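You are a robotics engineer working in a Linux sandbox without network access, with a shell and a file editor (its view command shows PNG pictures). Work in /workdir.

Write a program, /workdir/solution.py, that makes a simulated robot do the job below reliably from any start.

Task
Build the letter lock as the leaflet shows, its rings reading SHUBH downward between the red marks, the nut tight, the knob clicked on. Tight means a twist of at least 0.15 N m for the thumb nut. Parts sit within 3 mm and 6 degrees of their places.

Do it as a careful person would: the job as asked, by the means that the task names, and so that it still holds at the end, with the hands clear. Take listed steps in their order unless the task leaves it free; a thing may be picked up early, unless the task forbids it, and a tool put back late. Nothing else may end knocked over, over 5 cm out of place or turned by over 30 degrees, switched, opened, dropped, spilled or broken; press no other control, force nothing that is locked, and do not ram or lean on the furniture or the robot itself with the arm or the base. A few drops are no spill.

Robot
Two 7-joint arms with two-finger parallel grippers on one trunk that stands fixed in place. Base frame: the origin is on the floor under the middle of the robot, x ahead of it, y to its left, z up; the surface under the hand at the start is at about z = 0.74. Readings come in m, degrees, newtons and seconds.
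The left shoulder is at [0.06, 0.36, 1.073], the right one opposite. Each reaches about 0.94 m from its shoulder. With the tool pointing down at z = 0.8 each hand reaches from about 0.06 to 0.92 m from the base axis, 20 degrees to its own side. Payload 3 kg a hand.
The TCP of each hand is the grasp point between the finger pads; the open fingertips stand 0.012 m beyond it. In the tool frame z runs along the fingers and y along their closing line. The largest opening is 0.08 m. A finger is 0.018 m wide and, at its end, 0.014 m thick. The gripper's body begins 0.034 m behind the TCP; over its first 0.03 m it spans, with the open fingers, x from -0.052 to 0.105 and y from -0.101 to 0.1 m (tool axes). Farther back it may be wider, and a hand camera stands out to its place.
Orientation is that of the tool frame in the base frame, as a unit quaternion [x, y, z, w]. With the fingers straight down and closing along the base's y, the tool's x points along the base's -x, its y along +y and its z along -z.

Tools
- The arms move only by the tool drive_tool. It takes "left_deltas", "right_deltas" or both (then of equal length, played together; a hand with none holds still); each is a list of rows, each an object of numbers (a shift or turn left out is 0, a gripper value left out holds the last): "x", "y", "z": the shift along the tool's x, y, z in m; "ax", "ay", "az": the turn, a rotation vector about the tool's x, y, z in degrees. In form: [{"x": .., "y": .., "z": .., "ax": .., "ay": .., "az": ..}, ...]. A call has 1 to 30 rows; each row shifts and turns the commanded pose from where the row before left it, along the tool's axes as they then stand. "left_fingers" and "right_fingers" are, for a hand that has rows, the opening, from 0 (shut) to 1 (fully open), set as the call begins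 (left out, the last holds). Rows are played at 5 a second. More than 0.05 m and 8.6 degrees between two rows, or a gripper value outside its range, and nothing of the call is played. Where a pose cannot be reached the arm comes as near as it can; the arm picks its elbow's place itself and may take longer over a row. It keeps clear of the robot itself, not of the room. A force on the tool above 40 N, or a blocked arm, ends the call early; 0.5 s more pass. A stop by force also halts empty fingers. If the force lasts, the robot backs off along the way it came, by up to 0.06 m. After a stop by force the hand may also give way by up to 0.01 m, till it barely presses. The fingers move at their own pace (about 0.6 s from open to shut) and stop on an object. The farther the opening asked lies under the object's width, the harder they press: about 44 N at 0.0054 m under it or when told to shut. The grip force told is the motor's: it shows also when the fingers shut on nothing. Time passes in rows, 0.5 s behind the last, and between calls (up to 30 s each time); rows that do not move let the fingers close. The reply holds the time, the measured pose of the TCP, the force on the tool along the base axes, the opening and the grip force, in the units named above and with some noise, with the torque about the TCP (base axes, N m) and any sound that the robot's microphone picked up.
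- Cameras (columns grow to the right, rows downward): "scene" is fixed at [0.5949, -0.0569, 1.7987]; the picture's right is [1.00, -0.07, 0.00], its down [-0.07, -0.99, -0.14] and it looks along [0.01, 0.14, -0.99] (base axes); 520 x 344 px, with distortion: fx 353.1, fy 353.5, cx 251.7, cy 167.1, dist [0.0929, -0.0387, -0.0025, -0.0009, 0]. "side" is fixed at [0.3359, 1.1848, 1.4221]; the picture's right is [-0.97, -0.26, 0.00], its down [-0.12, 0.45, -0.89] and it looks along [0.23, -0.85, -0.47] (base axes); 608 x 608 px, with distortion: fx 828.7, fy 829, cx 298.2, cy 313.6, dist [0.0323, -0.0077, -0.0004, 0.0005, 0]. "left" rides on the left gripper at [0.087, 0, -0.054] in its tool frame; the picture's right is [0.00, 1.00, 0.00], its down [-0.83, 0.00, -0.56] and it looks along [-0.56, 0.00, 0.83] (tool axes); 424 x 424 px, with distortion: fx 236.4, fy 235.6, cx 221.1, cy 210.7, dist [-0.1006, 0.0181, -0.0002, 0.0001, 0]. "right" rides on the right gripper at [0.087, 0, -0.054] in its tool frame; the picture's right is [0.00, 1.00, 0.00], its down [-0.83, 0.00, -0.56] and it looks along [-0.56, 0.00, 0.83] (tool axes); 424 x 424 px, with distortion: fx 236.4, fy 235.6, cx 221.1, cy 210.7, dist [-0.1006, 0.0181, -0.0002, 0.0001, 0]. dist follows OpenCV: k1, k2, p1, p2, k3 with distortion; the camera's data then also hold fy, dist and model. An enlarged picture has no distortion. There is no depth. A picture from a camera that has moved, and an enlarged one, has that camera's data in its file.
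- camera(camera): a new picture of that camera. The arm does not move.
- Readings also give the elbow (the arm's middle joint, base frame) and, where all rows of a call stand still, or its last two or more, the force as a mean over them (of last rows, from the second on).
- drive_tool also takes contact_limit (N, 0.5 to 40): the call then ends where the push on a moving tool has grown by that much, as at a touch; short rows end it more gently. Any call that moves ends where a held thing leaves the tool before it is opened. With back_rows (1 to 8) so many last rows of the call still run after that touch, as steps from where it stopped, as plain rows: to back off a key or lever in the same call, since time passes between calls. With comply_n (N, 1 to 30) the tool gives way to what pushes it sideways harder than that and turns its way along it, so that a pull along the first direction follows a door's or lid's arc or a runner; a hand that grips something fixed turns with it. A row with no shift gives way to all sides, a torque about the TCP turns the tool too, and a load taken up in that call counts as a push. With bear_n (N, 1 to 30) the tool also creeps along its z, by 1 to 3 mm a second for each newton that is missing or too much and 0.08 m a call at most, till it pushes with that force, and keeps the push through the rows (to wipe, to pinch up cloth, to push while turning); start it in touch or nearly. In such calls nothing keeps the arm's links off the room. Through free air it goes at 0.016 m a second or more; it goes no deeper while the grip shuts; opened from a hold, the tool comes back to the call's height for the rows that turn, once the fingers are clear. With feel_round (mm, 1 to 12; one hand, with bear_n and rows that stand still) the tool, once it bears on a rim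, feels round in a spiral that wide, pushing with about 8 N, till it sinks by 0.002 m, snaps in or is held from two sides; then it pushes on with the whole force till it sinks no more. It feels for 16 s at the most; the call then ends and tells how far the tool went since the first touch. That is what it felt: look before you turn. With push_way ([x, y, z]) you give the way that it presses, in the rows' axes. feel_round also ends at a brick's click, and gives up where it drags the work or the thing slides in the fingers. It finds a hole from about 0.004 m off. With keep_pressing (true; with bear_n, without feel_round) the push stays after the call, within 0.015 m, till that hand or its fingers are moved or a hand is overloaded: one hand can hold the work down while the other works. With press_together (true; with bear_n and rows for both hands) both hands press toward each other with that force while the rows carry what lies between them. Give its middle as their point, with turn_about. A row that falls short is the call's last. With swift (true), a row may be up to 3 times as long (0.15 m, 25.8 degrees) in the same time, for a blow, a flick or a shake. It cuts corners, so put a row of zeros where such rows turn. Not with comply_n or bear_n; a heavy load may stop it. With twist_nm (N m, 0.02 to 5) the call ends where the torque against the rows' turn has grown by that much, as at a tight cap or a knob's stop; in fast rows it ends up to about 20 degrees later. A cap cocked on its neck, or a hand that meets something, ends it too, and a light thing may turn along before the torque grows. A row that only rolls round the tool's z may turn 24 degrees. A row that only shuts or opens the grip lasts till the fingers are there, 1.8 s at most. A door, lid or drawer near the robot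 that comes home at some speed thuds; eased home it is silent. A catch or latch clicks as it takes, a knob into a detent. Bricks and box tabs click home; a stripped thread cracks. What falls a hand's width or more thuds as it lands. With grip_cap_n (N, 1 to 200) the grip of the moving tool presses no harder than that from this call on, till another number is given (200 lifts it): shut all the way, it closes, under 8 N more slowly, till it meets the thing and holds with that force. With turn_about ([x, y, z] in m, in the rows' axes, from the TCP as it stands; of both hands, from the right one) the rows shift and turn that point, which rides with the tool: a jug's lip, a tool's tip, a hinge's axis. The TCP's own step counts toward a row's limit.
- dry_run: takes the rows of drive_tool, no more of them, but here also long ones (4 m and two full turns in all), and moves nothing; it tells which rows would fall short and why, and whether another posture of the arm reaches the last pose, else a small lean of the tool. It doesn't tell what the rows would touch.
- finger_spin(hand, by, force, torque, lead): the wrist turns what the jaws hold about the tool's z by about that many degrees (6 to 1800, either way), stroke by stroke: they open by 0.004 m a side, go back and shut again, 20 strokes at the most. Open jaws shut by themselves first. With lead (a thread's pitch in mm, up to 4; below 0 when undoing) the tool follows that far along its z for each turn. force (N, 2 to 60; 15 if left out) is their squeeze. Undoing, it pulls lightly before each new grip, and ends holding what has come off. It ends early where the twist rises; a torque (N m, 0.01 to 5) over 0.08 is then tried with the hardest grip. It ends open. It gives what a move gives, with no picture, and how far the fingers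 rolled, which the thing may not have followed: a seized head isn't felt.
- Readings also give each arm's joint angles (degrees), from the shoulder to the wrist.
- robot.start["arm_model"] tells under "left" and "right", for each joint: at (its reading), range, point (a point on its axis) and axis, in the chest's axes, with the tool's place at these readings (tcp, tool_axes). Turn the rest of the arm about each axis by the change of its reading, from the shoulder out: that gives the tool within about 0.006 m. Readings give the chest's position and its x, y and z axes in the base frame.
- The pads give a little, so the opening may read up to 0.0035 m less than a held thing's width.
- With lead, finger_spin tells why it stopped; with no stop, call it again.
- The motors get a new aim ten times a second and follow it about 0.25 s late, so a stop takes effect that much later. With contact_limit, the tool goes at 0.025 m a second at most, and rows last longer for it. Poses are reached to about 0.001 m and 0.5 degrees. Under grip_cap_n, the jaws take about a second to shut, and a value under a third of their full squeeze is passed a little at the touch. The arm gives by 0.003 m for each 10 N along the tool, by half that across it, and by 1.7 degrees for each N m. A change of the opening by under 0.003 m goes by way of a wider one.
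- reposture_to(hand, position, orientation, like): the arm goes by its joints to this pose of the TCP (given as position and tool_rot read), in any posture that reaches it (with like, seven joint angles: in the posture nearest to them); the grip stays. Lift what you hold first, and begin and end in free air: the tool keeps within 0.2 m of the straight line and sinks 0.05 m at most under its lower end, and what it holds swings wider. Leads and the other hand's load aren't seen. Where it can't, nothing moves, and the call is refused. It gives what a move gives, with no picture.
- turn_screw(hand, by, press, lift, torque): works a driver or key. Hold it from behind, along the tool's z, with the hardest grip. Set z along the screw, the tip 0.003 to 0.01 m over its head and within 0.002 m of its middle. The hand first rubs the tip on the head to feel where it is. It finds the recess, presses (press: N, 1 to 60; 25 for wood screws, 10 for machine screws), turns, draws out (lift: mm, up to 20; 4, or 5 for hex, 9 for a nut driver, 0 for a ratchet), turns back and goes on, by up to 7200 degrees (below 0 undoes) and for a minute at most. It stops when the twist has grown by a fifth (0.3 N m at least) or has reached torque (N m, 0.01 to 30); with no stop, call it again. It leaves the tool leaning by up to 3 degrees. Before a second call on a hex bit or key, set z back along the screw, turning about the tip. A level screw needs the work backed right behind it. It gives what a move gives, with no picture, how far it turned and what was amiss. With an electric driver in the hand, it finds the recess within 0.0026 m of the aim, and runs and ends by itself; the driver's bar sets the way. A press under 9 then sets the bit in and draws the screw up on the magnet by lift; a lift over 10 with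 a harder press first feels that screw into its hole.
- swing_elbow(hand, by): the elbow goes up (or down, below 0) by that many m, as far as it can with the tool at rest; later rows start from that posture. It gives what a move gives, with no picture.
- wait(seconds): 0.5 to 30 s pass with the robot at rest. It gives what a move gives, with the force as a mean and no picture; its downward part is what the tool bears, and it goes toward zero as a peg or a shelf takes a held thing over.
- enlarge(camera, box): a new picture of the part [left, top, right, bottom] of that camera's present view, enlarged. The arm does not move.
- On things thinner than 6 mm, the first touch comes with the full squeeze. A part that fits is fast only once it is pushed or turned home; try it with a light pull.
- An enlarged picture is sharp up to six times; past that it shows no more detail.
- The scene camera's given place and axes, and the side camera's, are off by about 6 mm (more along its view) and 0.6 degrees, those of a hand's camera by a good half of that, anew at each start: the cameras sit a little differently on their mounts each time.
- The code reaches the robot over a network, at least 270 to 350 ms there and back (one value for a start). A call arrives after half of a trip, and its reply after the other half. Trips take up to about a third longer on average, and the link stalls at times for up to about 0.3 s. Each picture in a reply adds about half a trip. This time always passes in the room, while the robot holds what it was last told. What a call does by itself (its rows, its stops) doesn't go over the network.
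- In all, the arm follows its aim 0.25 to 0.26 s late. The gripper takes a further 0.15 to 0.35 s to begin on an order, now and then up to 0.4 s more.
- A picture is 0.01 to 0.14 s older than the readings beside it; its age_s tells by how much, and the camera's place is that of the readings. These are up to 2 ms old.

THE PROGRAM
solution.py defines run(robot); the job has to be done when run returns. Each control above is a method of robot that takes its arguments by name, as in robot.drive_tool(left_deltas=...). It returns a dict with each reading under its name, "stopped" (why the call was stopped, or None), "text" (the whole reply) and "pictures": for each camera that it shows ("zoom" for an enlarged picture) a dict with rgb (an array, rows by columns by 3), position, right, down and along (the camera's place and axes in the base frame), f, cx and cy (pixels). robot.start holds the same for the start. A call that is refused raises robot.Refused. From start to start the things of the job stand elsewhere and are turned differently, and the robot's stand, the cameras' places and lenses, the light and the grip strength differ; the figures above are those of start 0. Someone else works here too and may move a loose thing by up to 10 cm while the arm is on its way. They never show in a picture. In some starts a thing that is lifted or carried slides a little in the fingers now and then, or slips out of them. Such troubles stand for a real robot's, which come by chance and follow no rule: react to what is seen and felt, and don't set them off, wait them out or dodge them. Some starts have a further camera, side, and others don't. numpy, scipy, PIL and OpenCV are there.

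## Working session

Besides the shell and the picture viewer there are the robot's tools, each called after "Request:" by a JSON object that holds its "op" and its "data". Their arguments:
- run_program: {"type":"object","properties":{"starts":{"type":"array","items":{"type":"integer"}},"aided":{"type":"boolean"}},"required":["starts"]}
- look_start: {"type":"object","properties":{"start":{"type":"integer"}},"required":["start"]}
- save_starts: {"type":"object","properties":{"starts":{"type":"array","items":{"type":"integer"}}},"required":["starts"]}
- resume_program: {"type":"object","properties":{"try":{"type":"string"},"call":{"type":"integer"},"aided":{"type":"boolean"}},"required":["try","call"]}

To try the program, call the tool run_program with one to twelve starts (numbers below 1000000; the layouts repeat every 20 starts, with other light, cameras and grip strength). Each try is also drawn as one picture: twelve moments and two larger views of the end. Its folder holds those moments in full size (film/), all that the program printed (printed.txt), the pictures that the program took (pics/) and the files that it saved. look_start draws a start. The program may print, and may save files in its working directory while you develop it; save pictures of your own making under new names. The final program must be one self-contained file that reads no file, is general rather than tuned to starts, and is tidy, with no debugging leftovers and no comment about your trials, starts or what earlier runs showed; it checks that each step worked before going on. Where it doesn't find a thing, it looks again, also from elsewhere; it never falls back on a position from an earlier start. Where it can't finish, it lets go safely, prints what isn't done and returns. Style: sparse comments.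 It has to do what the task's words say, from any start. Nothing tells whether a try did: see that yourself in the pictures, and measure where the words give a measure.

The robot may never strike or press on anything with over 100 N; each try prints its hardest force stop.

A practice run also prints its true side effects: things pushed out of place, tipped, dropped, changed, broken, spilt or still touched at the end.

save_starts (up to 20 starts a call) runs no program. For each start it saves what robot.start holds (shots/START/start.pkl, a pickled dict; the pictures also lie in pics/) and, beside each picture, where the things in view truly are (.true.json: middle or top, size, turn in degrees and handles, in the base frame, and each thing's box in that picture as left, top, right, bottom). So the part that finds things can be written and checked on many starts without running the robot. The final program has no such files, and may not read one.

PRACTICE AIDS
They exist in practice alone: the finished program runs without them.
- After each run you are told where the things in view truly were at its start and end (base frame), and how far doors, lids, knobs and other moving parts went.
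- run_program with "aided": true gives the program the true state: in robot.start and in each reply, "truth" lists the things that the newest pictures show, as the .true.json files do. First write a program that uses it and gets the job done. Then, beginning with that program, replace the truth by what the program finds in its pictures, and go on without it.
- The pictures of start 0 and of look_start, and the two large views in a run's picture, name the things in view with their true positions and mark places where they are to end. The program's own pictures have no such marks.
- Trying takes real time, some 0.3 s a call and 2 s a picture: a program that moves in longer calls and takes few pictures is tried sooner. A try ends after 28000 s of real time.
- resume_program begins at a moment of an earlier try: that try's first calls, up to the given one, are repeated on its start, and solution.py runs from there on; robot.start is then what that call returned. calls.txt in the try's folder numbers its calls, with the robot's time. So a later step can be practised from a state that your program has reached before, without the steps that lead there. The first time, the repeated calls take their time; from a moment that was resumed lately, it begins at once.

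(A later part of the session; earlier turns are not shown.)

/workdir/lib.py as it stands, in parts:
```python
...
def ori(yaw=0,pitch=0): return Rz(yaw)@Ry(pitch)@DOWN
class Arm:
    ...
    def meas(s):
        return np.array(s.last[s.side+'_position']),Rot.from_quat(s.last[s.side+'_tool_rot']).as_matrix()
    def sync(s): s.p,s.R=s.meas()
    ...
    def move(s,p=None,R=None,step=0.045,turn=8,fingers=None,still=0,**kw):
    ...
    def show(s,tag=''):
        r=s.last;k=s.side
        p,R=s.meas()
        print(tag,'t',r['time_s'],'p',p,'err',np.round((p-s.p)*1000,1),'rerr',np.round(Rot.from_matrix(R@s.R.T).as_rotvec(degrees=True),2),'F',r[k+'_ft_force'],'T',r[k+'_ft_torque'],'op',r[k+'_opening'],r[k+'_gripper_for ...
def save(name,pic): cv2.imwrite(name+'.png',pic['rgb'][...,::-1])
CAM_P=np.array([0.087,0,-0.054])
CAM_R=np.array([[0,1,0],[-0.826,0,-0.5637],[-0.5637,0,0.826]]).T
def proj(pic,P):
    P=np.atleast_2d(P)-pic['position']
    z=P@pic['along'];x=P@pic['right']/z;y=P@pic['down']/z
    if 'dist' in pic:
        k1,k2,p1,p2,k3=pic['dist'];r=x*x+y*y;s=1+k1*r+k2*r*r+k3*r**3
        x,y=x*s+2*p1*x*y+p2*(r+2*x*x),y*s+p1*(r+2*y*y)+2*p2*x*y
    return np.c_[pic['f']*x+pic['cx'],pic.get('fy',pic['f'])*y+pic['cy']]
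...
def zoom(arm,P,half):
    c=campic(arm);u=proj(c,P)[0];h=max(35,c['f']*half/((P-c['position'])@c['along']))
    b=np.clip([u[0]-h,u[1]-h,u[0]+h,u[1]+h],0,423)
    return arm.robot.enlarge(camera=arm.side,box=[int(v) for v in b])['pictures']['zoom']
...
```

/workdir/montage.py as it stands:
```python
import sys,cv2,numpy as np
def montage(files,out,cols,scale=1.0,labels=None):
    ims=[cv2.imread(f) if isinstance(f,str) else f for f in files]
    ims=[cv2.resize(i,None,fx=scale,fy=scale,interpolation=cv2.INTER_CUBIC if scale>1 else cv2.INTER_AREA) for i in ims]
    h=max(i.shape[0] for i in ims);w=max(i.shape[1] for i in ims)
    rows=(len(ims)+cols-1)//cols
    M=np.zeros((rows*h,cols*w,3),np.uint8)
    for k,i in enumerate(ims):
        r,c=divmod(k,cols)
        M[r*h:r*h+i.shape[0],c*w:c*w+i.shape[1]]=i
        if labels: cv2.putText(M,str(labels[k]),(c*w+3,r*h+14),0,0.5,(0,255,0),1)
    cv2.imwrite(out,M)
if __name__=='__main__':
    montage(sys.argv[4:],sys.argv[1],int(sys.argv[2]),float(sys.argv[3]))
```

Request:
{"op": "run_program", "data": {"starts": [0]}}

```text
start 0: the program ran to its end; ended at 27 s after 16 calls; force stops 0; side effects: none; picture: runs/005_start0/film.png
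truly, at the start (base frame, m): steel hub middle [0.564, 0.2, 0.764], turned 131.0 degrees; letter ring middle [0.574, -0.037, 0.763], turned -20.0 degrees; steel hub middle [0.574, 0.281, 0.764], turned -90.0 degrees; letter ring middle [0.574, -0.115, 0.763], turned 110.0 degrees; steel hub middle [0.574, 0.349, 0.764], turned -90.0 degrees; letter ring middle [0.574, -0.193, 0.763], turned -130.0 degrees; steel hub middle [0.629, 0.236, 0.764], turned -122.0 degrees; letter ring middle [0.649, -0.076, 0.763], turned 40.0 degrees; steel hub middle [0.637, 0.306, 0.764], turned 150.0 degrees; letter ring middle [0.649, -0.154, 0.763], turned -70.0 degrees; copper spacer middle [0.464, 0.38, 0.744], turned 6.0 degrees; shackle bar middle [0.734, -0.052, 0.811], turned -90.0 degrees; end plate middle [0.734, 0.25, 0.771], turned -90.0 degrees; thumb nut middle [0.717, -0.112, 0.767], turned 77.0 degrees; bar knob middle [0.734, -0.192, 0.771], turned -90.0 degrees; lock spindle middle [0.629, 0.095, 0.812], turned -90.0 degrees
truly, at the end (base frame, m): steel hub middle [0.564, 0.2, 0.764], turned 131.0 degrees; letter ring middle [0.574, -0.037, 0.763], turned -20.0 degrees; steel hub middle [0.574, 0.281, 0.764], turned -90.0 degrees; letter ring middle [0.574, -0.115, 0.763], turned 110.0 degrees; steel hub middle [0.574, 0.349, 0.764], turned -90.0 degrees; letter ring middle [0.574, -0.193, 0.763], turned -130.0 degrees; steel hub middle [0.629, 0.236, 0.764], turned -122.0 degrees; letter ring middle [0.649, -0.076, 0.763], turned 40.0 degrees; steel hub middle [0.637, 0.306, 0.764], turned 150.0 degrees; letter ring middle [0.649, -0.154, 0.763], turned -70.0 degrees; copper spacer middle [0.464, 0.38, 0.744], turned 6.0 degrees; shackle bar middle [0.734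, -0.052, 0.811], turned -90.0 degrees; end plate middle [0.734, 0.25, 0.771], turned -90.0 degrees; thumb nut middle [0.717, -0.112, 0.767], turned 77.0 degrees; bar knob middle [0.734, -0.192, 0.771], turned -90.0 degrees; lock spindle middle [0.629, 0.095, 0.812], turned -90.0 degrees
 t 4.3 p [0.5509 0.2983 0.9795] err [ 0.9 -1.7 -0.5] rerr [-0.08  0.08 -0.15] F [0.3, -0.1, 0.8] T [-0.01, 0.01, 0.02] op 0.0801 0.0 J [3.7, 4.6, 11.0, 126.5, -26.2, 64.6, 42.7] None
 t 8.5 p [0.55   0.2997 0.98  ] err [ 0.  -0.3  0. ] rerr [ 0.19  0.04 -0.26] F [-0.1, -0.1, -0.1] T [-0.01, -0.03, 0.01] op 0.0801 0.0 J [1.4, 4.5, 13.2, 126.7, -26.6, 64.7, -47.0] None
 t 11.8 p [0.55   0.2996 0.98  ] err [ 0.  -0.4  0. ] rerr [ 0.19  0.04 -0.26] F [-0.5, 0.8, 0.6] T [-0.01, -0.02, 0.0] op 0.0244 0.0 J [1.4, 4.5, 13.2, 126.7, -26.6, 64.7, -47.0] None
 t 15.5 p [0.55   0.2996 0.98  ] err [ 0.  -0.4  0. ] rerr [ 0.19  0.04 -0.26] F [0.4, -0.5, 0.4] T [0.0, 0.01, -0.04] op 0.0 32.0 J [1.4, 4.5, 13.2, 126.7, -26.6, 64.7, -47.0] None
 t 21.1 p [0.5505 0.2998 0.9796] err [ 0.5 -0.2 -0.4] rerr [-0.21 -0.14  0.  ] F [0.0, 0.4, -0.5] T [-0.02, 0.02, 0.02] op 0.0399 0.0 J [19.3, 27.5, 8.9, 107.8, -52.1, 108.1, 58.1] None
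 t 26.6 p [0.5504 0.2999 0.9799] err [ 0.4 -0.1 -0.1] rerr [-0.08  0.02  0.22] F [0.8, 0.3, -0.1] T [-0.03, -0.03, 0.0] op 0.0399 0.1 J [12.7, 28.3, 16.4, 107.4, -54.1, 110.5, -30.4] None
```

```bash
cd /workdir; python3 montage.py v/a.png 3 1 runs/005_start0/h?.png; python3 montage.py v/b.png 3 1 runs/005_start0/pics/0{0[1-9],1?}_left.png
```

```text
(no output)
```

View /workdir/v/a.png

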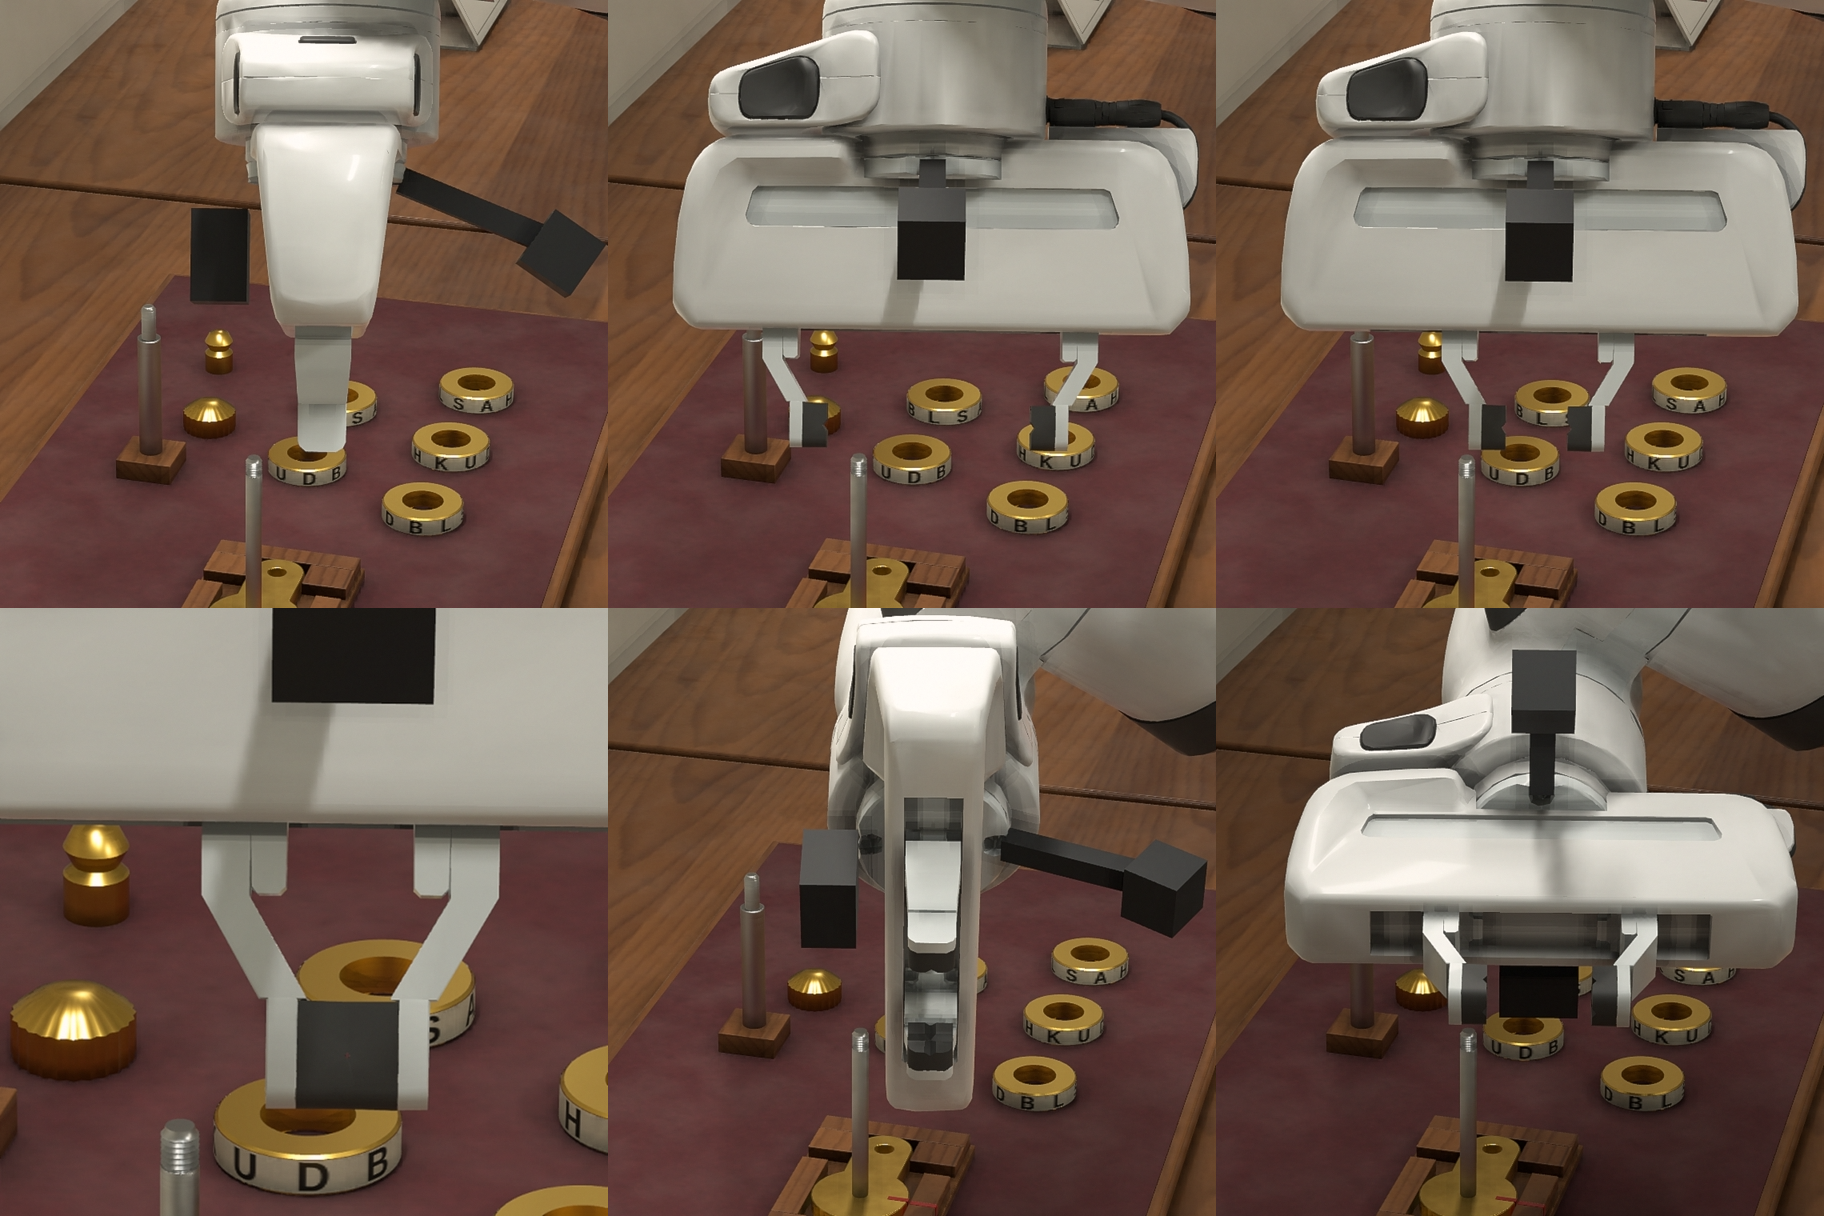

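```bash
cd /workdir; cat > kin.py <<'E'
from lib import *
def skew(w): return np.array([[0,-w[2],w[1]],[w[2],0,-w[0]],[-w[1],w[0],0]])
class Chain:
    def __init__(s,start,side):
        m=start['arm_model'][side];C=np.array(start['chest axes']).T;o=np.array(start['chest position'])
        s.at=np.array(m['at']);s.lo,s.hi=np.array(m['range']).T
        s.pt=np.array(m['point'])@C.T+o;s.ax=np.array(m['axis'])@C.T;s.ax/=np.linalg.norm(s.ax,axis=1)[:,None]
        s.tcp=C@m['tcp']+o;s.R=C@np.array(m['tool_axes']).T
        s.K=np.array([skew(a) for a in s.ax]);s.K2=s.K@s.K
    def fk(s,q):
        a=np.radians(q-s.at);R=np.eye(3);t=np.zeros(3);P=[];A=[]
        for i in range(7):
            P.append(R@s.pt[i]+t);A.append(R@s.ax[i])
            Q=np.eye(3)+np.sin(a[i])*s.K[i]+(1-np.cos(a[i]))*s.K2[i]
            t=t+R@(s.pt[i]-Q@s.pt[i]);R=R@Q
        return R@s.tcp+t,R@s.R,np.array(P),np.array(A)
    def ik(s,p,R,q,rest):
        q=np.array(q,float)
        for it in range(80):
            pc,Rc,P,A=s.fk(q)
            e=np.r_[p-pc,0.3*Rot.from_matrix(R@Rc.T).as_rotvec()]
            J=np.r_[np.cross(A,pc-P).T,0.3*A.T]
            Ji=J.T@np.linalg.inv(J@J.T+1e-4*np.eye(6))
            d=np.degrees(Ji@e)
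            if it<50: d+=(np.eye(7)-Ji@J)@((rest-q)*np.array([.1,0,.3,0,.05,0,0]))
            q=np.clip(q+d*min(1,20/max(1e-9,abs(d).max())),s.lo,s.hi)
        return q,np.linalg.norm(e)
if __name__=='__main__':
    import pickle
    st=pickle.load(open('shots/0/start.pkl','rb'))
    np.set_printoptions(precision=0,suppress=True,linewidth=200)
    for side,pts in (('left',[(.629,.113,.8),(.729,-.087,.9),(.574,.349,.775),(.834,.05,.78)]),('right',[(.729,.113,.9),(.629,-.087,.8),(.574,-.29,.775)])):
        c=Chain(st,side)
        for p in pts:
            for lean in (40,):
                print(side,p,lean)
                for yaw in range(60,301,30):
                    q0=np.array([10,20,0,120,0,50,-yaw*(1 if side=='right' else 1)+10.])
                    best=None
                    for j7 in (-yaw+10,370-yaw):
                        q0[6]=np.clip(j7,-200,110)
                        q,e=c.ik(np.array(p),ori(yaw,lean),q0,np.zeros(7))
                        if best is None or e<best[1]-1e-4: best=q,e
                    print('  ',yaw,best[0],round(best[1],4))
E
python3 kin.py
```

```text
left (0.629, 0.113, 0.8) 40
   60 [  8.  43.   7. 100.  40.  58.  46.] 0.0
   90 [  9.  37.   9. 112.  63.  37.  52.] 0.0
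   120 [ -27.   52.   40.  124.  -36.   -9. -208.] 0.0
   150 [  16.   40.    5.  129.   -9.  -28. -183.] 0.0
   180 [  37.   43.    0.  120.   55.  -28. -202.] 0.0
   210 [ 26.  35.   1. 115. -82.  33. -51.] 0.0
   240 [ 29.  40.   3. 105. -56.  53. -46.] 0.0
   270 [ 30.  47.   4.  90. -37.  72. -36.] 0.0
   300 [ 27.  56.   4.  72. -22.  88. -22.] 0.0
left (0.729, -0.087, 0.9) 40
   60 [22. 76. 10. 26. 30. 83. 80.] 0.0002
   90 [21. 51. 11. 74. 40. 43. 90.] 0.0
   120 [   3.   54.   36.   88.  -14.   11. -209.] 0.0
   150 [  32.   46.    0.   91.  -22.    3. -157.] 0.0
   180 [  35.   47.   -0.   83.  -55.   26. -100.] 0.0
   210 [ 39.  54.   1.  67. -49.  55. -82.] 0.0
   240 [ 52.  72. -26.  37. -14.  82. -76.] 0.0204
   270 [ 55.  68. -31.  45.  -1.  92. -56.] 0.0782
   300 [ 43.  66. -12.  40.  -3. 108. -27.] 0.1302
left (0.574, 0.349, 0.775) 40
   60 [ -9.  37.   1. 113.  34.  62.  27.] 0.0
   90 [-10.  32.   2. 124.  57.  48.  33.] 0.0
   120 [ -6.  28.   2. 131.  89.  35.  33.] 0.0
   150 [-55.  51.  47. 145.   3. -29. 119.] 0.0
   180 [   3.   38.   -1.  147.    1.  -33. -179.] 0.0779
   210 [  30.   41.  -12.  140.   43.  -33. -170.] 0.0094
   240 [ 68.  52. -54. 139.  -9.   3. -82.] 0.0
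   270 [ 12.  32.  -1. 123. -55.  49. -33.] 0.0
   300 [ 10.  38.  -0. 112. -33.  63. -26.] 0.0
left (0.834, 0.05, 0.78) 40
   60 [ 0. 79. 33. 43.  3. 73. 71.] 0.065
   90 [ 8. 88. 26. 27. 15. 61. 91.] 0.0015
   120 [ 13.  68.  12.  64.  41.  25. 100.] 0.0
   150 [  14.   67.   11.   73.   -1.    1. -194.] 0.0
   180 [  26.   67.   -8.   68.  -44.   12. -115.] 0.0
   210 [ 28.  71.  -4.  55. -48.  41. -89.] 0.0
   240 [ 36.  90. -30.  20.  -9.  73. -82.] 0.0345
   270 [ 43.  77. -30.  44.  -2.  79. -61.] 0.0905
   300 [ 34.  75. -16.  40.  -4.  96. -36.] 0.1465
right (0.729, 0.113, 0.9) 40
   60 [ 41.  83. -16.   7.   0. 116. -27.] 0.1268
   90 [ 46.  85. -29.   9.   0. 109. -55.] 0.0951
   120 [ 49.  82. -27.  17. -10.  91. -77.] 0.0384
   150 [ 41.  58.   1.  59. -47.  58. -84.] 0.0
   180 [  37.   50.   -0.   78.  -52.   29. -102.] 0.0
   210 [  34.   49.   -0.   86.  -22.    6. -156.] 0.0
   240 [   8.   55.   33.   84.  -11.   12. -209.] 0.0
   270 [23. 54. 11. 69. 38. 43. 93.] 0.0
   300 [13. 71. 34. 42.  7. 72. 84.] 0.0115
right (0.629, -0.087, 0.8) 40
   60 [ 29.  59.   4.  67. -21.  91. -22.] 0.0
   90 [ 31.  50.   4.  85. -36.  75. -36.] 0.0
   120 [ 31.  41.   3. 102. -54.  55. -46.] 0.0
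   150 [ 28.  36.   2. 112. -79.  35. -52.] 0.0
   180 [  48.   44.   -9.  117.   59.  -23. -200.] 0.0
   210 [  19.   41.    6.  127.   -4.  -27. -184.] 0.0
   240 [ -21.   51.   38.  122.  -35.  -10. -205.] 0.0
   270 [ 11.  38.  10. 111.  64.  36.  54.] 0.0
   300 [10. 44.  8. 98. 41. 57. 48.] 0.0
right (0.574, -0.29, 0.775) 40
   60 [ 15.  39.   1. 108. -30.  67. -23.] 0.0
   90 [ 17.  34.   1. 120. -51.  53. -32.] 0.0
   120 [ 15.  30.   0. 129. -79.  39. -34.] 0.0
   150 [  36.   42.   -8.  134.   61.  -33. -181.] 0.0014
   180 [  19.   39.   -7.  146.    7.  -33. -172.] 0.0679
   210 [-46.  52.  48. 145.  10. -33. 119.] 0.0123
   240 [ -64.   60.   48.  134.  -65.    0. -209.] 0.0
   270 [ -4.  31.   4. 125.  62.  44.  35.] 0.0
   300 [ -4.  37.   3. 114.  38.  59.  30.] 0.0
```

```bash
cd /workdir
cat > solution.py <<'E'
import sys; sys.path.insert(0,'/workdir')
from lib import *
import pickle
def goto(A,p,R,fingers=None):
    A.sync();return A.move(p,R,still=1,fingers=fingers)
def run(robot):
    L=Arm(robot,'left');Rr=Arm(robot,'right')
    T={}
    for t in robot.start['truth']: T.setdefault(t['name'],[]).append(np.array(t['centre']))
    out=[]
    print(robot.dry_run(left_deltas=[dict(x=-0.1),dict(x=-0.4)]))
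    sp=T['lock spindle'][0]+[0,0.018,0]
    def views(A,name,P,half,lst):
        for yaw,lean,dist,up in lst:
            R=ori(yaw,lean);C=R@CAM_R
            d=C[:,2]-up*C[:,1];d/=np.linalg.norm(d)
            goto(A,P-dist*d-R@CAM_P,R)
            pic=zoom(A,P,half)
            out.append(dict(side=A.side,name=name,P=P,pic=pic,pose=A.meas(),view=(yaw,lean,dist,up)))
    Rr.move([0.45,-0.4,1.1])
    hub=max(T['steel hub'],key=lambda p:p[1])
    views(L,'hub',hub,0.025,[(0,0,.2,0),(0,35,.16,0),(-70,35,.2,0),(-70,0,.2,0),(0,0,.3,.4),(0,0,.17,-.4),(70,0,.2,0),(70,40,.16,0),(140,0,.2,0),(90,40,.25,0),(90,40,.14,-.3)])
    views(L,'spacer',T['copper spacer'][0],0.022,[(90,40,.15,-.2),(70,0,.2,0),(0,0,.2,-.4)])
    L.move([0.6,0.3,1.0])
    views(L,'plate',T['end plate'][0],0.055,[(0,-5,.2,-.3),(70,10,.24,0),(90,40,.17,-.2)])
    L.move([0.6,0.2,1.0])
    for nm,z,h in (('tip',0.861,0.012),('base',0.772,0.07)):
        views(L,nm,np.r_[sp[:2],z],h,[(90,40,.15+0.861-z,-.3),(0,0,.2+0.861-z,0),(0,-15,.25,-.4)])
    p=np.r_[sp[:2],0.90];R=ori(90,40)
    goto(L,p,R);L.show()
    for i in range(4):
        goto(L,p,R);L.show('corr')
    for i in range(4):
        L.move(L.p+[0,0,-0.005],still=1);L.show('down')
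    L.last=robot.wait(seconds=2);L.show('wait')
    L.move([0.45,0.4,1.1],ori())
    ring=min(T['letter ring'],key=lambda p:p[1])
    views(Rr,'ring',ring,0.032,[(0,0,.2,0),(0,35,.16,0),(70,35,.2,0),(70,0,.2,0),(0,0,.3,.4),(0,0,.17,-.4),(-70,0,.2,0),(-70,40,.16,0),(-90,40,.25,0),(-90,40,.14,-.3)])
    Rr.move([0.65,-0.2,1.0])
    views(Rr,'knob',T['bar knob'][0],0.02,[(-90,40,.2,-.2),(-60,0,.28,0),(0,-10,.25,-.4)])
    views(Rr,'nut',T['thumb nut'][0],0.022,[(0,-10,.3,-.4),(-60,0,.3,0),(-90,40,.22,-.2)])
    views(Rr,'bar',T['shackle bar'][0],0.055,[(-90,40,.2,-.2),(-60,0,.25,0),(0,-15,.22,-.4)])
    views(Rr,'bartip',T['shackle bar'][0]+[0,0,.038],0.018,[(0,-15,.2,-.4),(-60,0,.2,0),(-90,40,.15,-.2)])
    pickle.dump(out,open('views.pkl','wb'))
E
```

```text
(no output)
```

Request:
{"op": "run_program", "data": {"starts": [0], "aided": true}}

```text
start 0: the program ran to its end; ended at 158 s after 106 calls; force stops 0; side effects: none; picture: runs/006_start0/film.png
truly, at the start (base frame, m): steel hub middle [0.564, 0.2, 0.764], turned 131.0 degrees; letter ring middle [0.574, -0.037, 0.763], turned -20.0 degrees; steel hub middle [0.574, 0.281, 0.764], turned -90.0 degrees; letter ring middle [0.574, -0.115, 0.763], turned 110.0 degrees; steel hub middle [0.574, 0.349, 0.764], turned -90.0 degrees; letter ring middle [0.574, -0.193, 0.763], turned -130.0 degrees; steel hub middle [0.629, 0.236, 0.764], turned -122.0 degrees; letter ring middle [0.649, -0.076, 0.763], turned 40.0 degrees; steel hub middle [0.637, 0.306, 0.764], turned 150.0 degrees; letter ring middle [0.649, -0.154, 0.763], turned -70.0 degrees; copper spacer middle [0.464, 0.38, 0.744], turned 6.0 degrees; shackle bar middle [0.734, -0.052, 0.811], turned -90.0 degrees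; end plate middle [0.734, 0.25, 0.771], turned -90.0 degrees; thumb nut middle [0.717, -0.112, 0.767], turned 77.0 degrees; bar knob middle [0.734, -0.192, 0.771], turned -90.0 degrees; lock spindle middle [0.629, 0.095, 0.812], turned -90.0 degrees
truly, at the end (base frame, m): steel hub middle [0.564, 0.2, 0.764], turned 131.0 degrees; letter ring middle [0.574, -0.037, 0.763], turned -20.0 degrees; steel hub middle [0.574, 0.281, 0.764], turned -90.0 degrees; letter ring middle [0.574, -0.115, 0.763], turned 110.0 degrees; steel hub middle [0.574, 0.349, 0.764], turned -90.0 degrees; letter ring middle [0.574, -0.193, 0.763], turned -130.0 degrees; steel hub middle [0.629, 0.236, 0.764], turned -122.0 degrees; letter ring middle [0.649, -0.076, 0.763], turned 40.0 degrees; steel hub middle [0.637, 0.306, 0.764], turned 150.0 degrees; letter ring middle [0.649, -0.154, 0.763], turned -70.0 degrees; copper spacer middle [0.464, 0.38, 0.744], turned 6.0 degrees; shackle bar middle [0.734, -0.052, 0.811], turned -90.0 degrees; end plate middle [0.734, 0.25, 0.771], turned -90.0 degrees; thumb nut middle [0.717, -0.112, 0.767], turned 77.0 degrees; bar knob middle [0.734, -0.192, 0.771], turned -90.0 degrees; lock spindle middle [0.629, 0.095, 0.812], turned -90.0 degrees
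foot_top_z': [0.762, 0.859]}, {'name': 'end plate', 'centre': [0.734, 0.25, 0.771], 'size': [0.084, 0.048, 0.008], 'yaw': -90.0, 'tilt': 0, 'foot_top_z': [0.767, 0.775]}, {'name': 'thumb nut', 'centre': [0.717, -0.112, 0.767], 'size': [0.03, 0.03, 0.018], 'yaw': 77.0, 'tilt': 0, 'foot_top_z': [0.758, 0.776]}, {'name': 'bar knob', 'centre': [0.734, -0.192, 0.771], 'size': [0.017, 0.017, 0.026], 'yaw': -90.0, 'tilt': 0, 'foot_top_z': [0.758, 0.784]}, {'name': 'lock spindle', 'centre': [0.629, 0.095, 0.812], 'size': [0.084, 0.048, 0.097], 'yaw': -90.0, 'tilt': 0, 'foot_top_z': [0.764, 0.861]}], 'pictures': {}}
 t 79.0 p [0.6291 0.1125 0.8995] err [ 0.1 -0.5 -0.5] rerr [ 0.23  0.08 -0.03] F [1.2, -0.5, -0.2] T [0.02, -0.01, 0.0] op 0.0801 0.0 J [23.9, 24.5, -7.8, 115.5, 63.0, 47.4, 59.2] None
corr t 80.2 p [0.6291 0.1138 0.8995] err [ 0.1  0.8 -0.5] rerr [ 0.23  0.08 -0.03] F [-0.7, 0.2, 0.7] T [0.0, 0.0, -0.02] op 0.0801 0.1 J [23.8, 24.4, -7.9, 115.5, 63.0, 47.5, 59.1] None
corr t 81.5 p [0.6293 0.1127 0.9006] err [ 0.3 -0.3  0.6] rerr [-0.31  0.05 -0.1 ] F [0.2, -0.2, 0.6] T [0.0, -0.01, 0.01] op 0.0801 0.1 J [23.6, 24.4, -7.7, 115.5, 63.4, 47.8, 58.8] None
corr t 82.7 p [0.6296 0.113  0.8999] err [ 0.6  0.  -0.1] rerr [ 0.05 -0.3   0.37] F [0.6, 0.3, 0.1] T [0.04, -0.02, -0.02] op 0.0801 0.0 J [23.8, 24.3, -7.7, 115.8, 63.6, 46.9, 58.8] None
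corr t 84.0 p [0.6285 0.1124 0.9   ] err [-0.5 -0.6  0. ] rerr [ 0.05  0.2  -0.16] F [0.4, -0.1, 0.3] T [0.01, -0.02, -0.01] op 0.0801 0.1 J [23.8, 24.4, -7.8, 115.5, 63.0, 47.7, 59.2] None
down t 85.2 p [0.6289 0.1123 0.8949] err [-0.1 -0.7 -0.1] rerr [ 0.05  0.2  -0.16] F [0.5, 0.1, 0.8] T [0.02, 0.02, -0.01] op 0.0801 0.0 J [23.7, 25.0, -7.6, 115.4, 63.4, 47.4, 58.7] None
down t 86.5 p [0.6287 0.1132 0.8899] err [-0.3  0.2 -0.1] rerr [-0.02  0.28 -0.19] F [-0.4, -0.2, 1.1] T [-0.03, -0.01, -0.01] op 0.0801 0.1 J [23.5, 25.5, -7.5, 115.3, 63.8, 47.2, 58.1] None
down t 87.7 p [0.6287 0.1132 0.8851] err [-0.3  0.2  0.1] rerr [-0.02  0.28 -0.19] F [-0.1, -0.5, 0.7] T [-0.01, 0.01, 0.03] op 0.0801 0.1 J [23.4, 26.1, -7.3, 115.2, 64.2, 47.0, 57.6] None
down t 88.9 p [0.6287 0.1132 0.8796] err [-0.3  0.2 -0.4] rerr [ 0.05  0.2  -0.16] F [-0.5, 0.6, 0.1] T [0.01, 0.0, -0.02] op 0.0801 0.0 J [23.3, 26.7, -7.1, 115.0, 64.6, 46.7, 57.1] None
wait t 91.7 p [0.6287 0.1131 0.8798] err [-0.3  0.1 -0.2] rerr [ 0.05  0.2  -0.16] F [-0.1, 0.1, 0.4] T [-0.03, 0.01, 0.0] op 0.0801 0.0 J [23.3, 26.7, -7.1, 115.1, 64.6, 46.7, 57.1] None
```

```bash
cd /workdir; head -c 700 runs/006_start0/printed.txt; python3 -c "
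from montage import *
import pickle
o=pickle.load(open('runs/006_start0/views.pkl','rb'))
montage([v['pic']['rgb'][...,::-1] for v in o],'v/a.png',9,0.5,[f'{i} {v[\"name\"]}' for i,v in enumerate(o)])
"
```

```text
{'stopped': None, 'text': 'left hand would fall short: row 2 (row 2: the arm is stretched; short by 0.218 m and 0.0 degrees; no clear posture reaches the last pose from here)', 'left hand would fall short': 'row 2 (row 2: the arm is stretched; short by 0.218 m and 0.0 degrees; no clear posture reaches the last pose from here)', 'truth': [{'name': 'steel hub', 'centre': [0.564, 0.2, 0.764], 'size': [0.032, 0.03, 0.012], 'yaw': 131.0, 'tilt': 0, 'foot_top_z': [0.758, 0.77]}, {'name': 'letter ring', 'centre': [0.574, -0.037, 0.763], 'size': [0.044, 0.044, 0.01], 'yaw': -20.0, 'tilt': 0, 'foot_top_z': [0.758, 0.768]}, {'name': 'steel hub', 'centre': [0.574, 0.281, 0.764], 'size': [0.032, 0.03, 0
```

View /workdir/v/a.png

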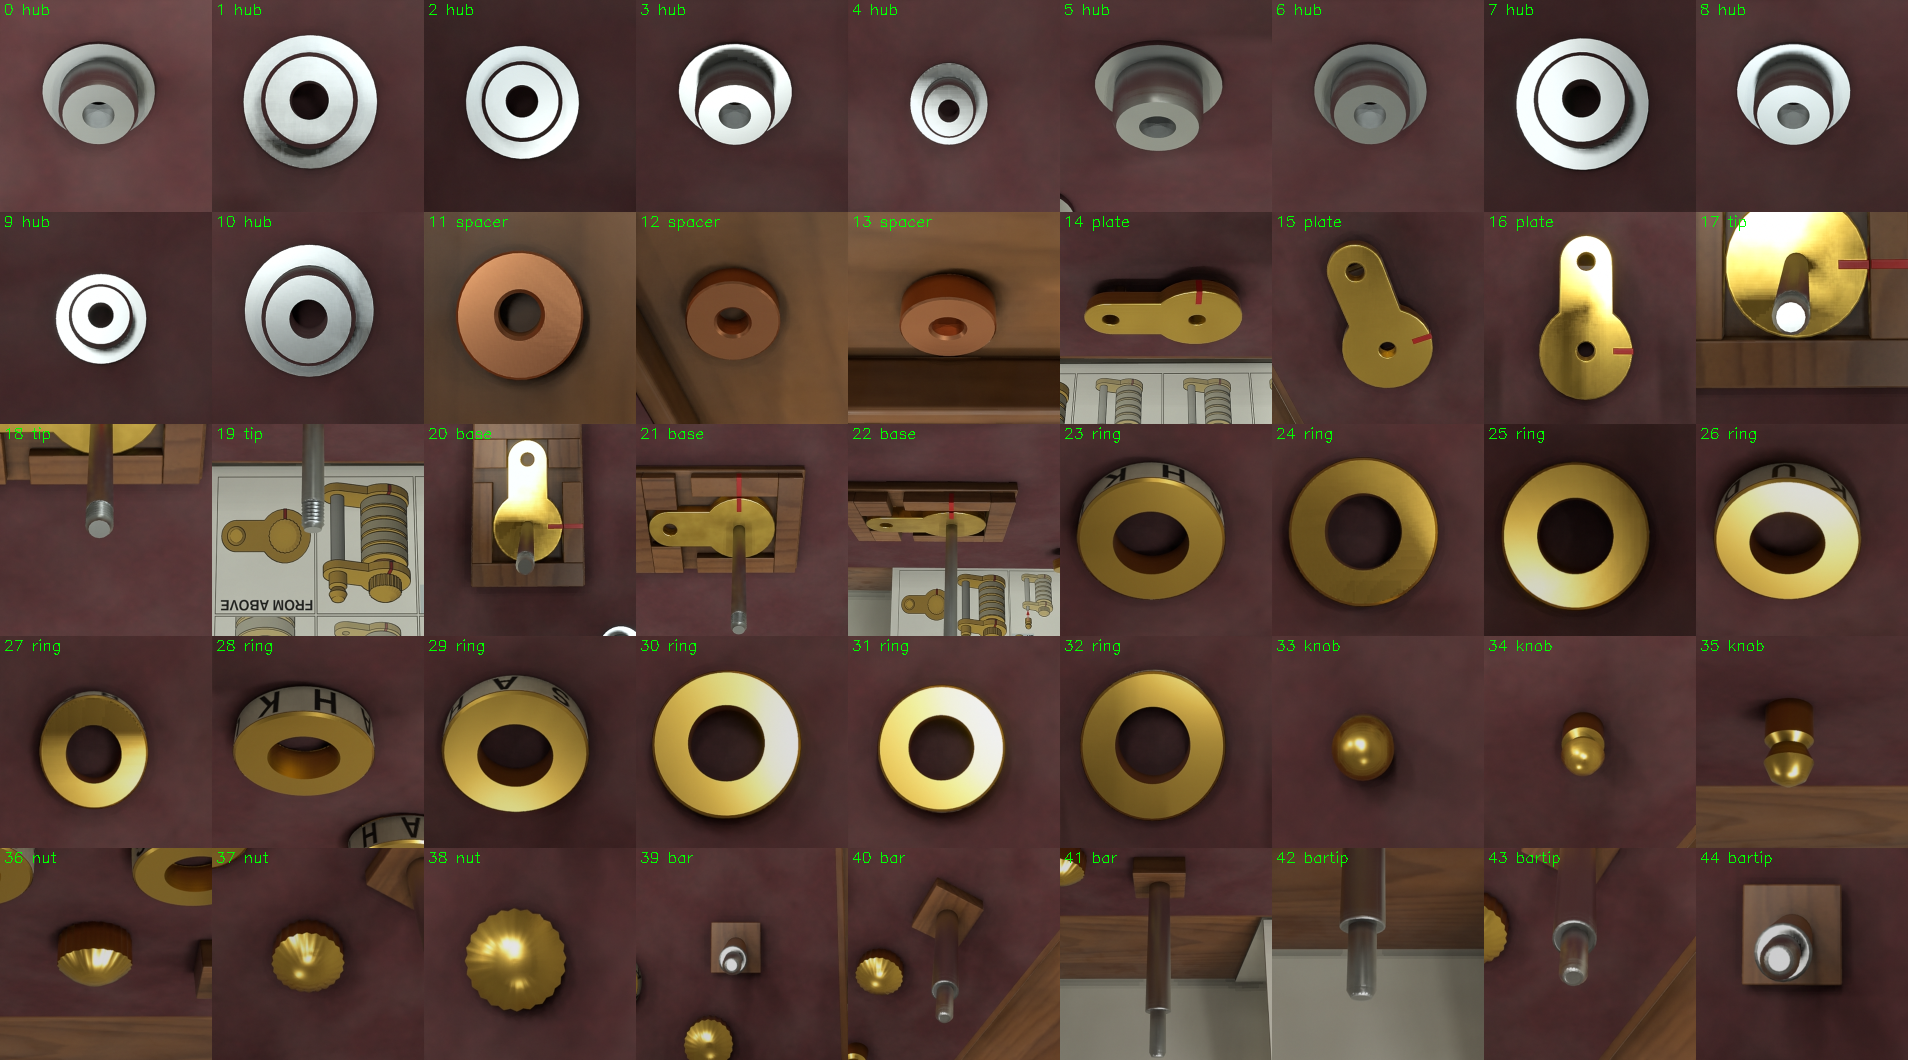

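```bash
cd /workdir; cat > fit0.py <<'E'
from lib import *
import pickle
from scipy.optimize import least_squares
from scipy.ndimage import map_coordinates
from montage import montage
def edges_of(profile,sharp,eye,n=72):
    """returns list of (vertex index i, fraction to i+1, angle)"""
    pr=np.array(profile,float)
    out=[]
    for i in sharp:
        m=max(16,int(n*pr[i,0]/15))
        for a in np.arange(m)*2*np.pi/m: out.append((i,0,a,0))
    rho=np.hypot(*eye[:2]);phi=np.arctan2(eye[1],eye[0])
    for i in range(len(pr)-1):
        d=pr[i+1]-pr[i];L=np.hypot(*d)
        if abs(d[1])<1e-6: continue
        nr,nz=d[1]/L,-d[0]/L
        c=(nr*pr[i,0]-nz*(eye[2]-pr[i,1]))/(nr*rho)
        if abs(c)<1:
            m=int(L/1.2)
            for t in (np.arange(m)+.5)/max(m,1):
                for s in (-1,1): out.append((i,t,phi+s*np.arccos(c),1))
    return np.array(out)
def pts(profile,E):
    pr=np.array(profile,float);i=E[:,0].astype(int);j=np.minimum(i+1,len(pr)-1)
    q=pr[i]+(pr[j]-pr[i])*E[:,1:2];c,s=np.cos(E[:,2]),np.sin(E[:,2])
    P=np.c_[q[:,0]*c,q[:,0]*s,q[:,1]];d=pr[j]-pr[i]
    T=np.where(E[:,3:4]>0,np.c_[d[:,0]*c,d[:,0]*s,d[:,1]],np.c_[-s,c,0*c])
    return P,T/np.linalg.norm(T,axis=1)[:,None]
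def visible(profile,P,eye):
    M=np.zeros((1100,400),np.uint8);cv2.fillPoly(M,[np.round(np.array(profile)*10).astype(np.int32)+[0,20]],1)
    M[:,1:]=cv2.erode(M,np.ones((3,3),np.uint8))[:,1:]
    D=eye-P;D/=np.linalg.norm(D,axis=1)[:,None]
    Q=P[:,None]+D[:,None]*np.arange(.3,100,.3)[None,:,None]
    r=np.clip(np.hypot(Q[...,0],Q[...,1])*10+.5,0,399).astype(int);z=np.clip(Q[...,2]*10+20.5,0,1099).astype(int)
    return ~M[z,r].any(1)
def corrected(pic,cal):
    C=np.c_[pic['right'],pic['down'],pic['along']];u,_,v=np.linalg.svd(C);C=u@v
    d=dict(pic);d['position']=pic['position']+C@cal[:3]/1000;C=C@Rot.from_rotvec(cal[3:6],degrees=True).as_matrix()
    d.update(right=C[:,0],down=C[:,1],along=C[:,2]);return d
def grads(pic):
    im=cv2.GaussianBlur(np.sqrt(pic['rgb'].astype(np.float32))*16,(0,0),1.0)
    return cv2.Sobel(im,-1,1,0)/8,cv2.Sobel(im,-1,0,1)/8
def normals(pic,P,T):
    u=proj(pic,P);t=proj(pic,P+T*1e-4)-u;t/=np.linalg.norm(t,axis=1)[:,None]
    return u,np.c_[-t[:,1],t[:,0]]
def coarse(G,u,n,W):
    gx,gy=G;a,b,c=(gx*gx).sum(2),(gx*gy).sum(2),(gy*gy).sum(2);k=1/(a+c+16)
    F=[cv2.GaussianBlur(x*k,(0,0),1.5) for x in (a-c,2*b)]
    S=0
    lo=np.floor(u.min(0)).astype(int);ui=np.round(u-lo).astype(int);sz=ui.max(0)+1
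    for f,w in zip(F,(n[:,0]**2-n[:,1]**2,2*n[:,0]*n[:,1])):
        K=np.zeros(sz[::-1],np.float32);np.add.at(K,(ui[:,1],ui[:,0]),w)
        f=np.pad(f,600)[600+lo[1]-W:600+lo[1]+sz[1]+W,600+lo[0]-W:600+lo[0]+sz[0]+W]
        S=S+cv2.matchTemplate(f,K,cv2.TM_CCORR)
    j=np.unravel_index(S.argmax(),S.shape);return np.array([j[1]-W,j[0]-W]),S.max()/len(u)
def search(G,u,n,W):
    s=np.arange(-W-1,W+1.01,.25)
    X=(u[:,None]+s[None,:,None]*n[:,None]).astype(np.float32)
    g=cv2.remap(G[0],X[...,0],X[...,1],cv2.INTER_CUBIC)*n[:,0,None,None]+cv2.remap(G[1],X[...,0],X[...,1],cv2.INTER_CUBIC)*n[:,1,None,None]
    g=np.linalg.norm(g,axis=2)
    pk=np.zeros_like(g,bool);pk[:,1:-1]=(g[:,1:-1]>=g[:,2:])&(g[:,1:-1]>g[:,:-2])
    sc=np.where(pk,g*np.exp(-.5*(s/W*1.5)**2),0);j=sc.argmax(1);gg=g[np.arange(len(g)),j]*(sc.max(1)>0)
    return u+s[j][:,None]*n,gg**2/(gg**2+25)
def draw(pic,u,x=None,w=None):
    im=cv2.resize(pic['rgb'][...,::-1],None,fx=2,fy=2,interpolation=cv2.INTER_CUBIC)
    for p in u: cv2.circle(im,tuple(np.round((p*2+.5)*4).astype(int)),5,(0,255,0),-1,cv2.LINE_AA,2)
    return im
def bundle(views,prof,d0,sharp,cal=None,fixdims=False):
    free=cal is None
    cal=np.zeros(6) if free else cal
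    d=np.array(d0,float);pos=views[0]['P']*1000-[0,0,prof(d)[:,1].max()/2]
    if 'foot' in views[0]: pos[2]=views[0]['foot']
    Gs=[grads(v['pic']) for v in views]
    for it,W in enumerate((5,4,3,2.5,2,2)):
        obs=[]
        for v,G in zip(views,Gs):
            pic=corrected(v['pic'],cal);eye=pic['position']*1000-pos
            E=edges_of(prof(d),sharp,eye);P,T=pts(prof(d),E);m=visible(prof(d),P,eye);E,P,T=E[m],P[m],T[m]
            u,n=normals(pic,(P+pos)/1000,T)
            if it<2: sh,sc=coarse(G,u,n,70 if it==0 else 15);u=u+sh
            x,w=search(G,u,n,W);obs.append((E,x,n,w))
        def res(z,split=False):
            r=[]
            for v,(E,x,n,w) in zip(views,obs):
                pic=corrected(v['pic'],z[:6] if free else cal)
                u=proj(pic,(pts(prof(z[9:]),E)[0]+z[6:9])/1000)
                r.append(((u-x)*n).sum(1)*w)
            return r if split else np.concatenate(r+[(z[9:]-d0)*(1000 if fixdims or it<1 else .5),z[:6]*.1])
        z=least_squares(res,np.r_[cal,pos,d],loss='soft_l1',f_scale=.5,diff_step=None).x
        if free: cal=z[:6]
        pos,d=z[6:9],z[9:]
    print('cal',cal.round(2),'pos',pos.round(2),'dims',d.round(2),'res px',[round(float(np.median(abs(r))),2) for r in res(z,True)])
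    ims=[draw(v['pic'],proj(corrected(v['pic'],cal),(pts(prof(d),o[0])[0]+pos)/1000)) for v,o in zip(views,obs)]
    return cal,pos,d,ims
if __name__=='__main__':
    o=pickle.load(open('runs/006_start0/views.pkl','rb'))
    hub=lambda d:np.array([(d[0],0),(d[1],0),(d[1],d[2]),(d[3],d[2]),(d[3],d[4]),(d[5],12),(d[0],12),(d[0],0)])
    ring=lambda d:np.array([(d[0],0),(d[1],0),(d[1],d[2]),(d[3],10),(d[0],10),(d[0],0)])
    V=[v for v in o if v['name']=='hub']
    cl,_,_,a=bundle(V,hub,[4.4,15,1.2,10.5,10,9.7],[2,5,6]);bundle(V[::2],hub,[4.4,15,1.2,10.5,10,9.7],[2,5,6]);bundle(V[1::2],hub,[4.4,15,1.2,10.5,10,9.7],[2,5,6])
    V=[v for v in o if v['name']=='ring']
    cr,_,_,b=bundle(V,ring,[11,22,9.2,21.2],[1,3,4]);bundle(V[::2],ring,[11,22,9.2,21.2],[1,3,4]);bundle(V[1::2],ring,[11,22,9.2,21.2],[1,3,4])
    np.save('cal0.npy',[cl,cr])
    montage([a[0],a[5],a[10],b[0],b[5],b[9]],'v/a.png',3,.65)
E
python3 fit0.py
```

```text
cal [ 2.63  2.56  1.74  0.28 -0.03  0.09] pos [574.23 348.89 758.88] dims [ 4.32 15.99  0.95 10.95  6.56  9.8 ] res px [0.26, 1.01, 0.49, 0.49, 0.47, 0.96, 0.71, 0.24, 0.24, 0.74, 0.25]
cal [ 2.57  2.65  1.82  0.32 -0.01  0.  ] pos [574.18 348.88 758.78] dims [ 4.32 15.98  0.94 10.95  6.49  9.8 ] res px [0.51, 0.25, 0.21, 0.48, 0.23, 0.21]
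cal [2.55 2.65 1.67 0.3  0.   0.27] pos [574.26 348.88 758.92] dims [ 4.32 14.45  1.42 10.97  7.12  9.81] res px [0.49, 0.29, 0.03, 0.05, 0.01]
cal [ 5.55  1.33 -0.34  0.55 -0.19  0.33] pos [ 574.83 -193.15  759.18] dims [11.28 22.07  9.08 21.17] res px [1.23, 0.74, 0.99, 1.47, 0.25, 0.24, 0.54, 0.25, 0.25, 0.49]
cal [4.76 1.64 0.44 0.63 0.04 0.16] pos [ 575.05 -193.14  759.32] dims [11.25 22.04  9.2  21.1 ] res px [0.48, 0.25, 0.24, 0.44, 0.25]
cal [ 5.8   1.04  0.42  0.45 -0.31  0.25] pos [ 574.77 -193.06  758.84] dims [11.25 22.    9.34 21.1 ] res px [0.24, 0.25, 0.24, 0.25, 0.25]
```

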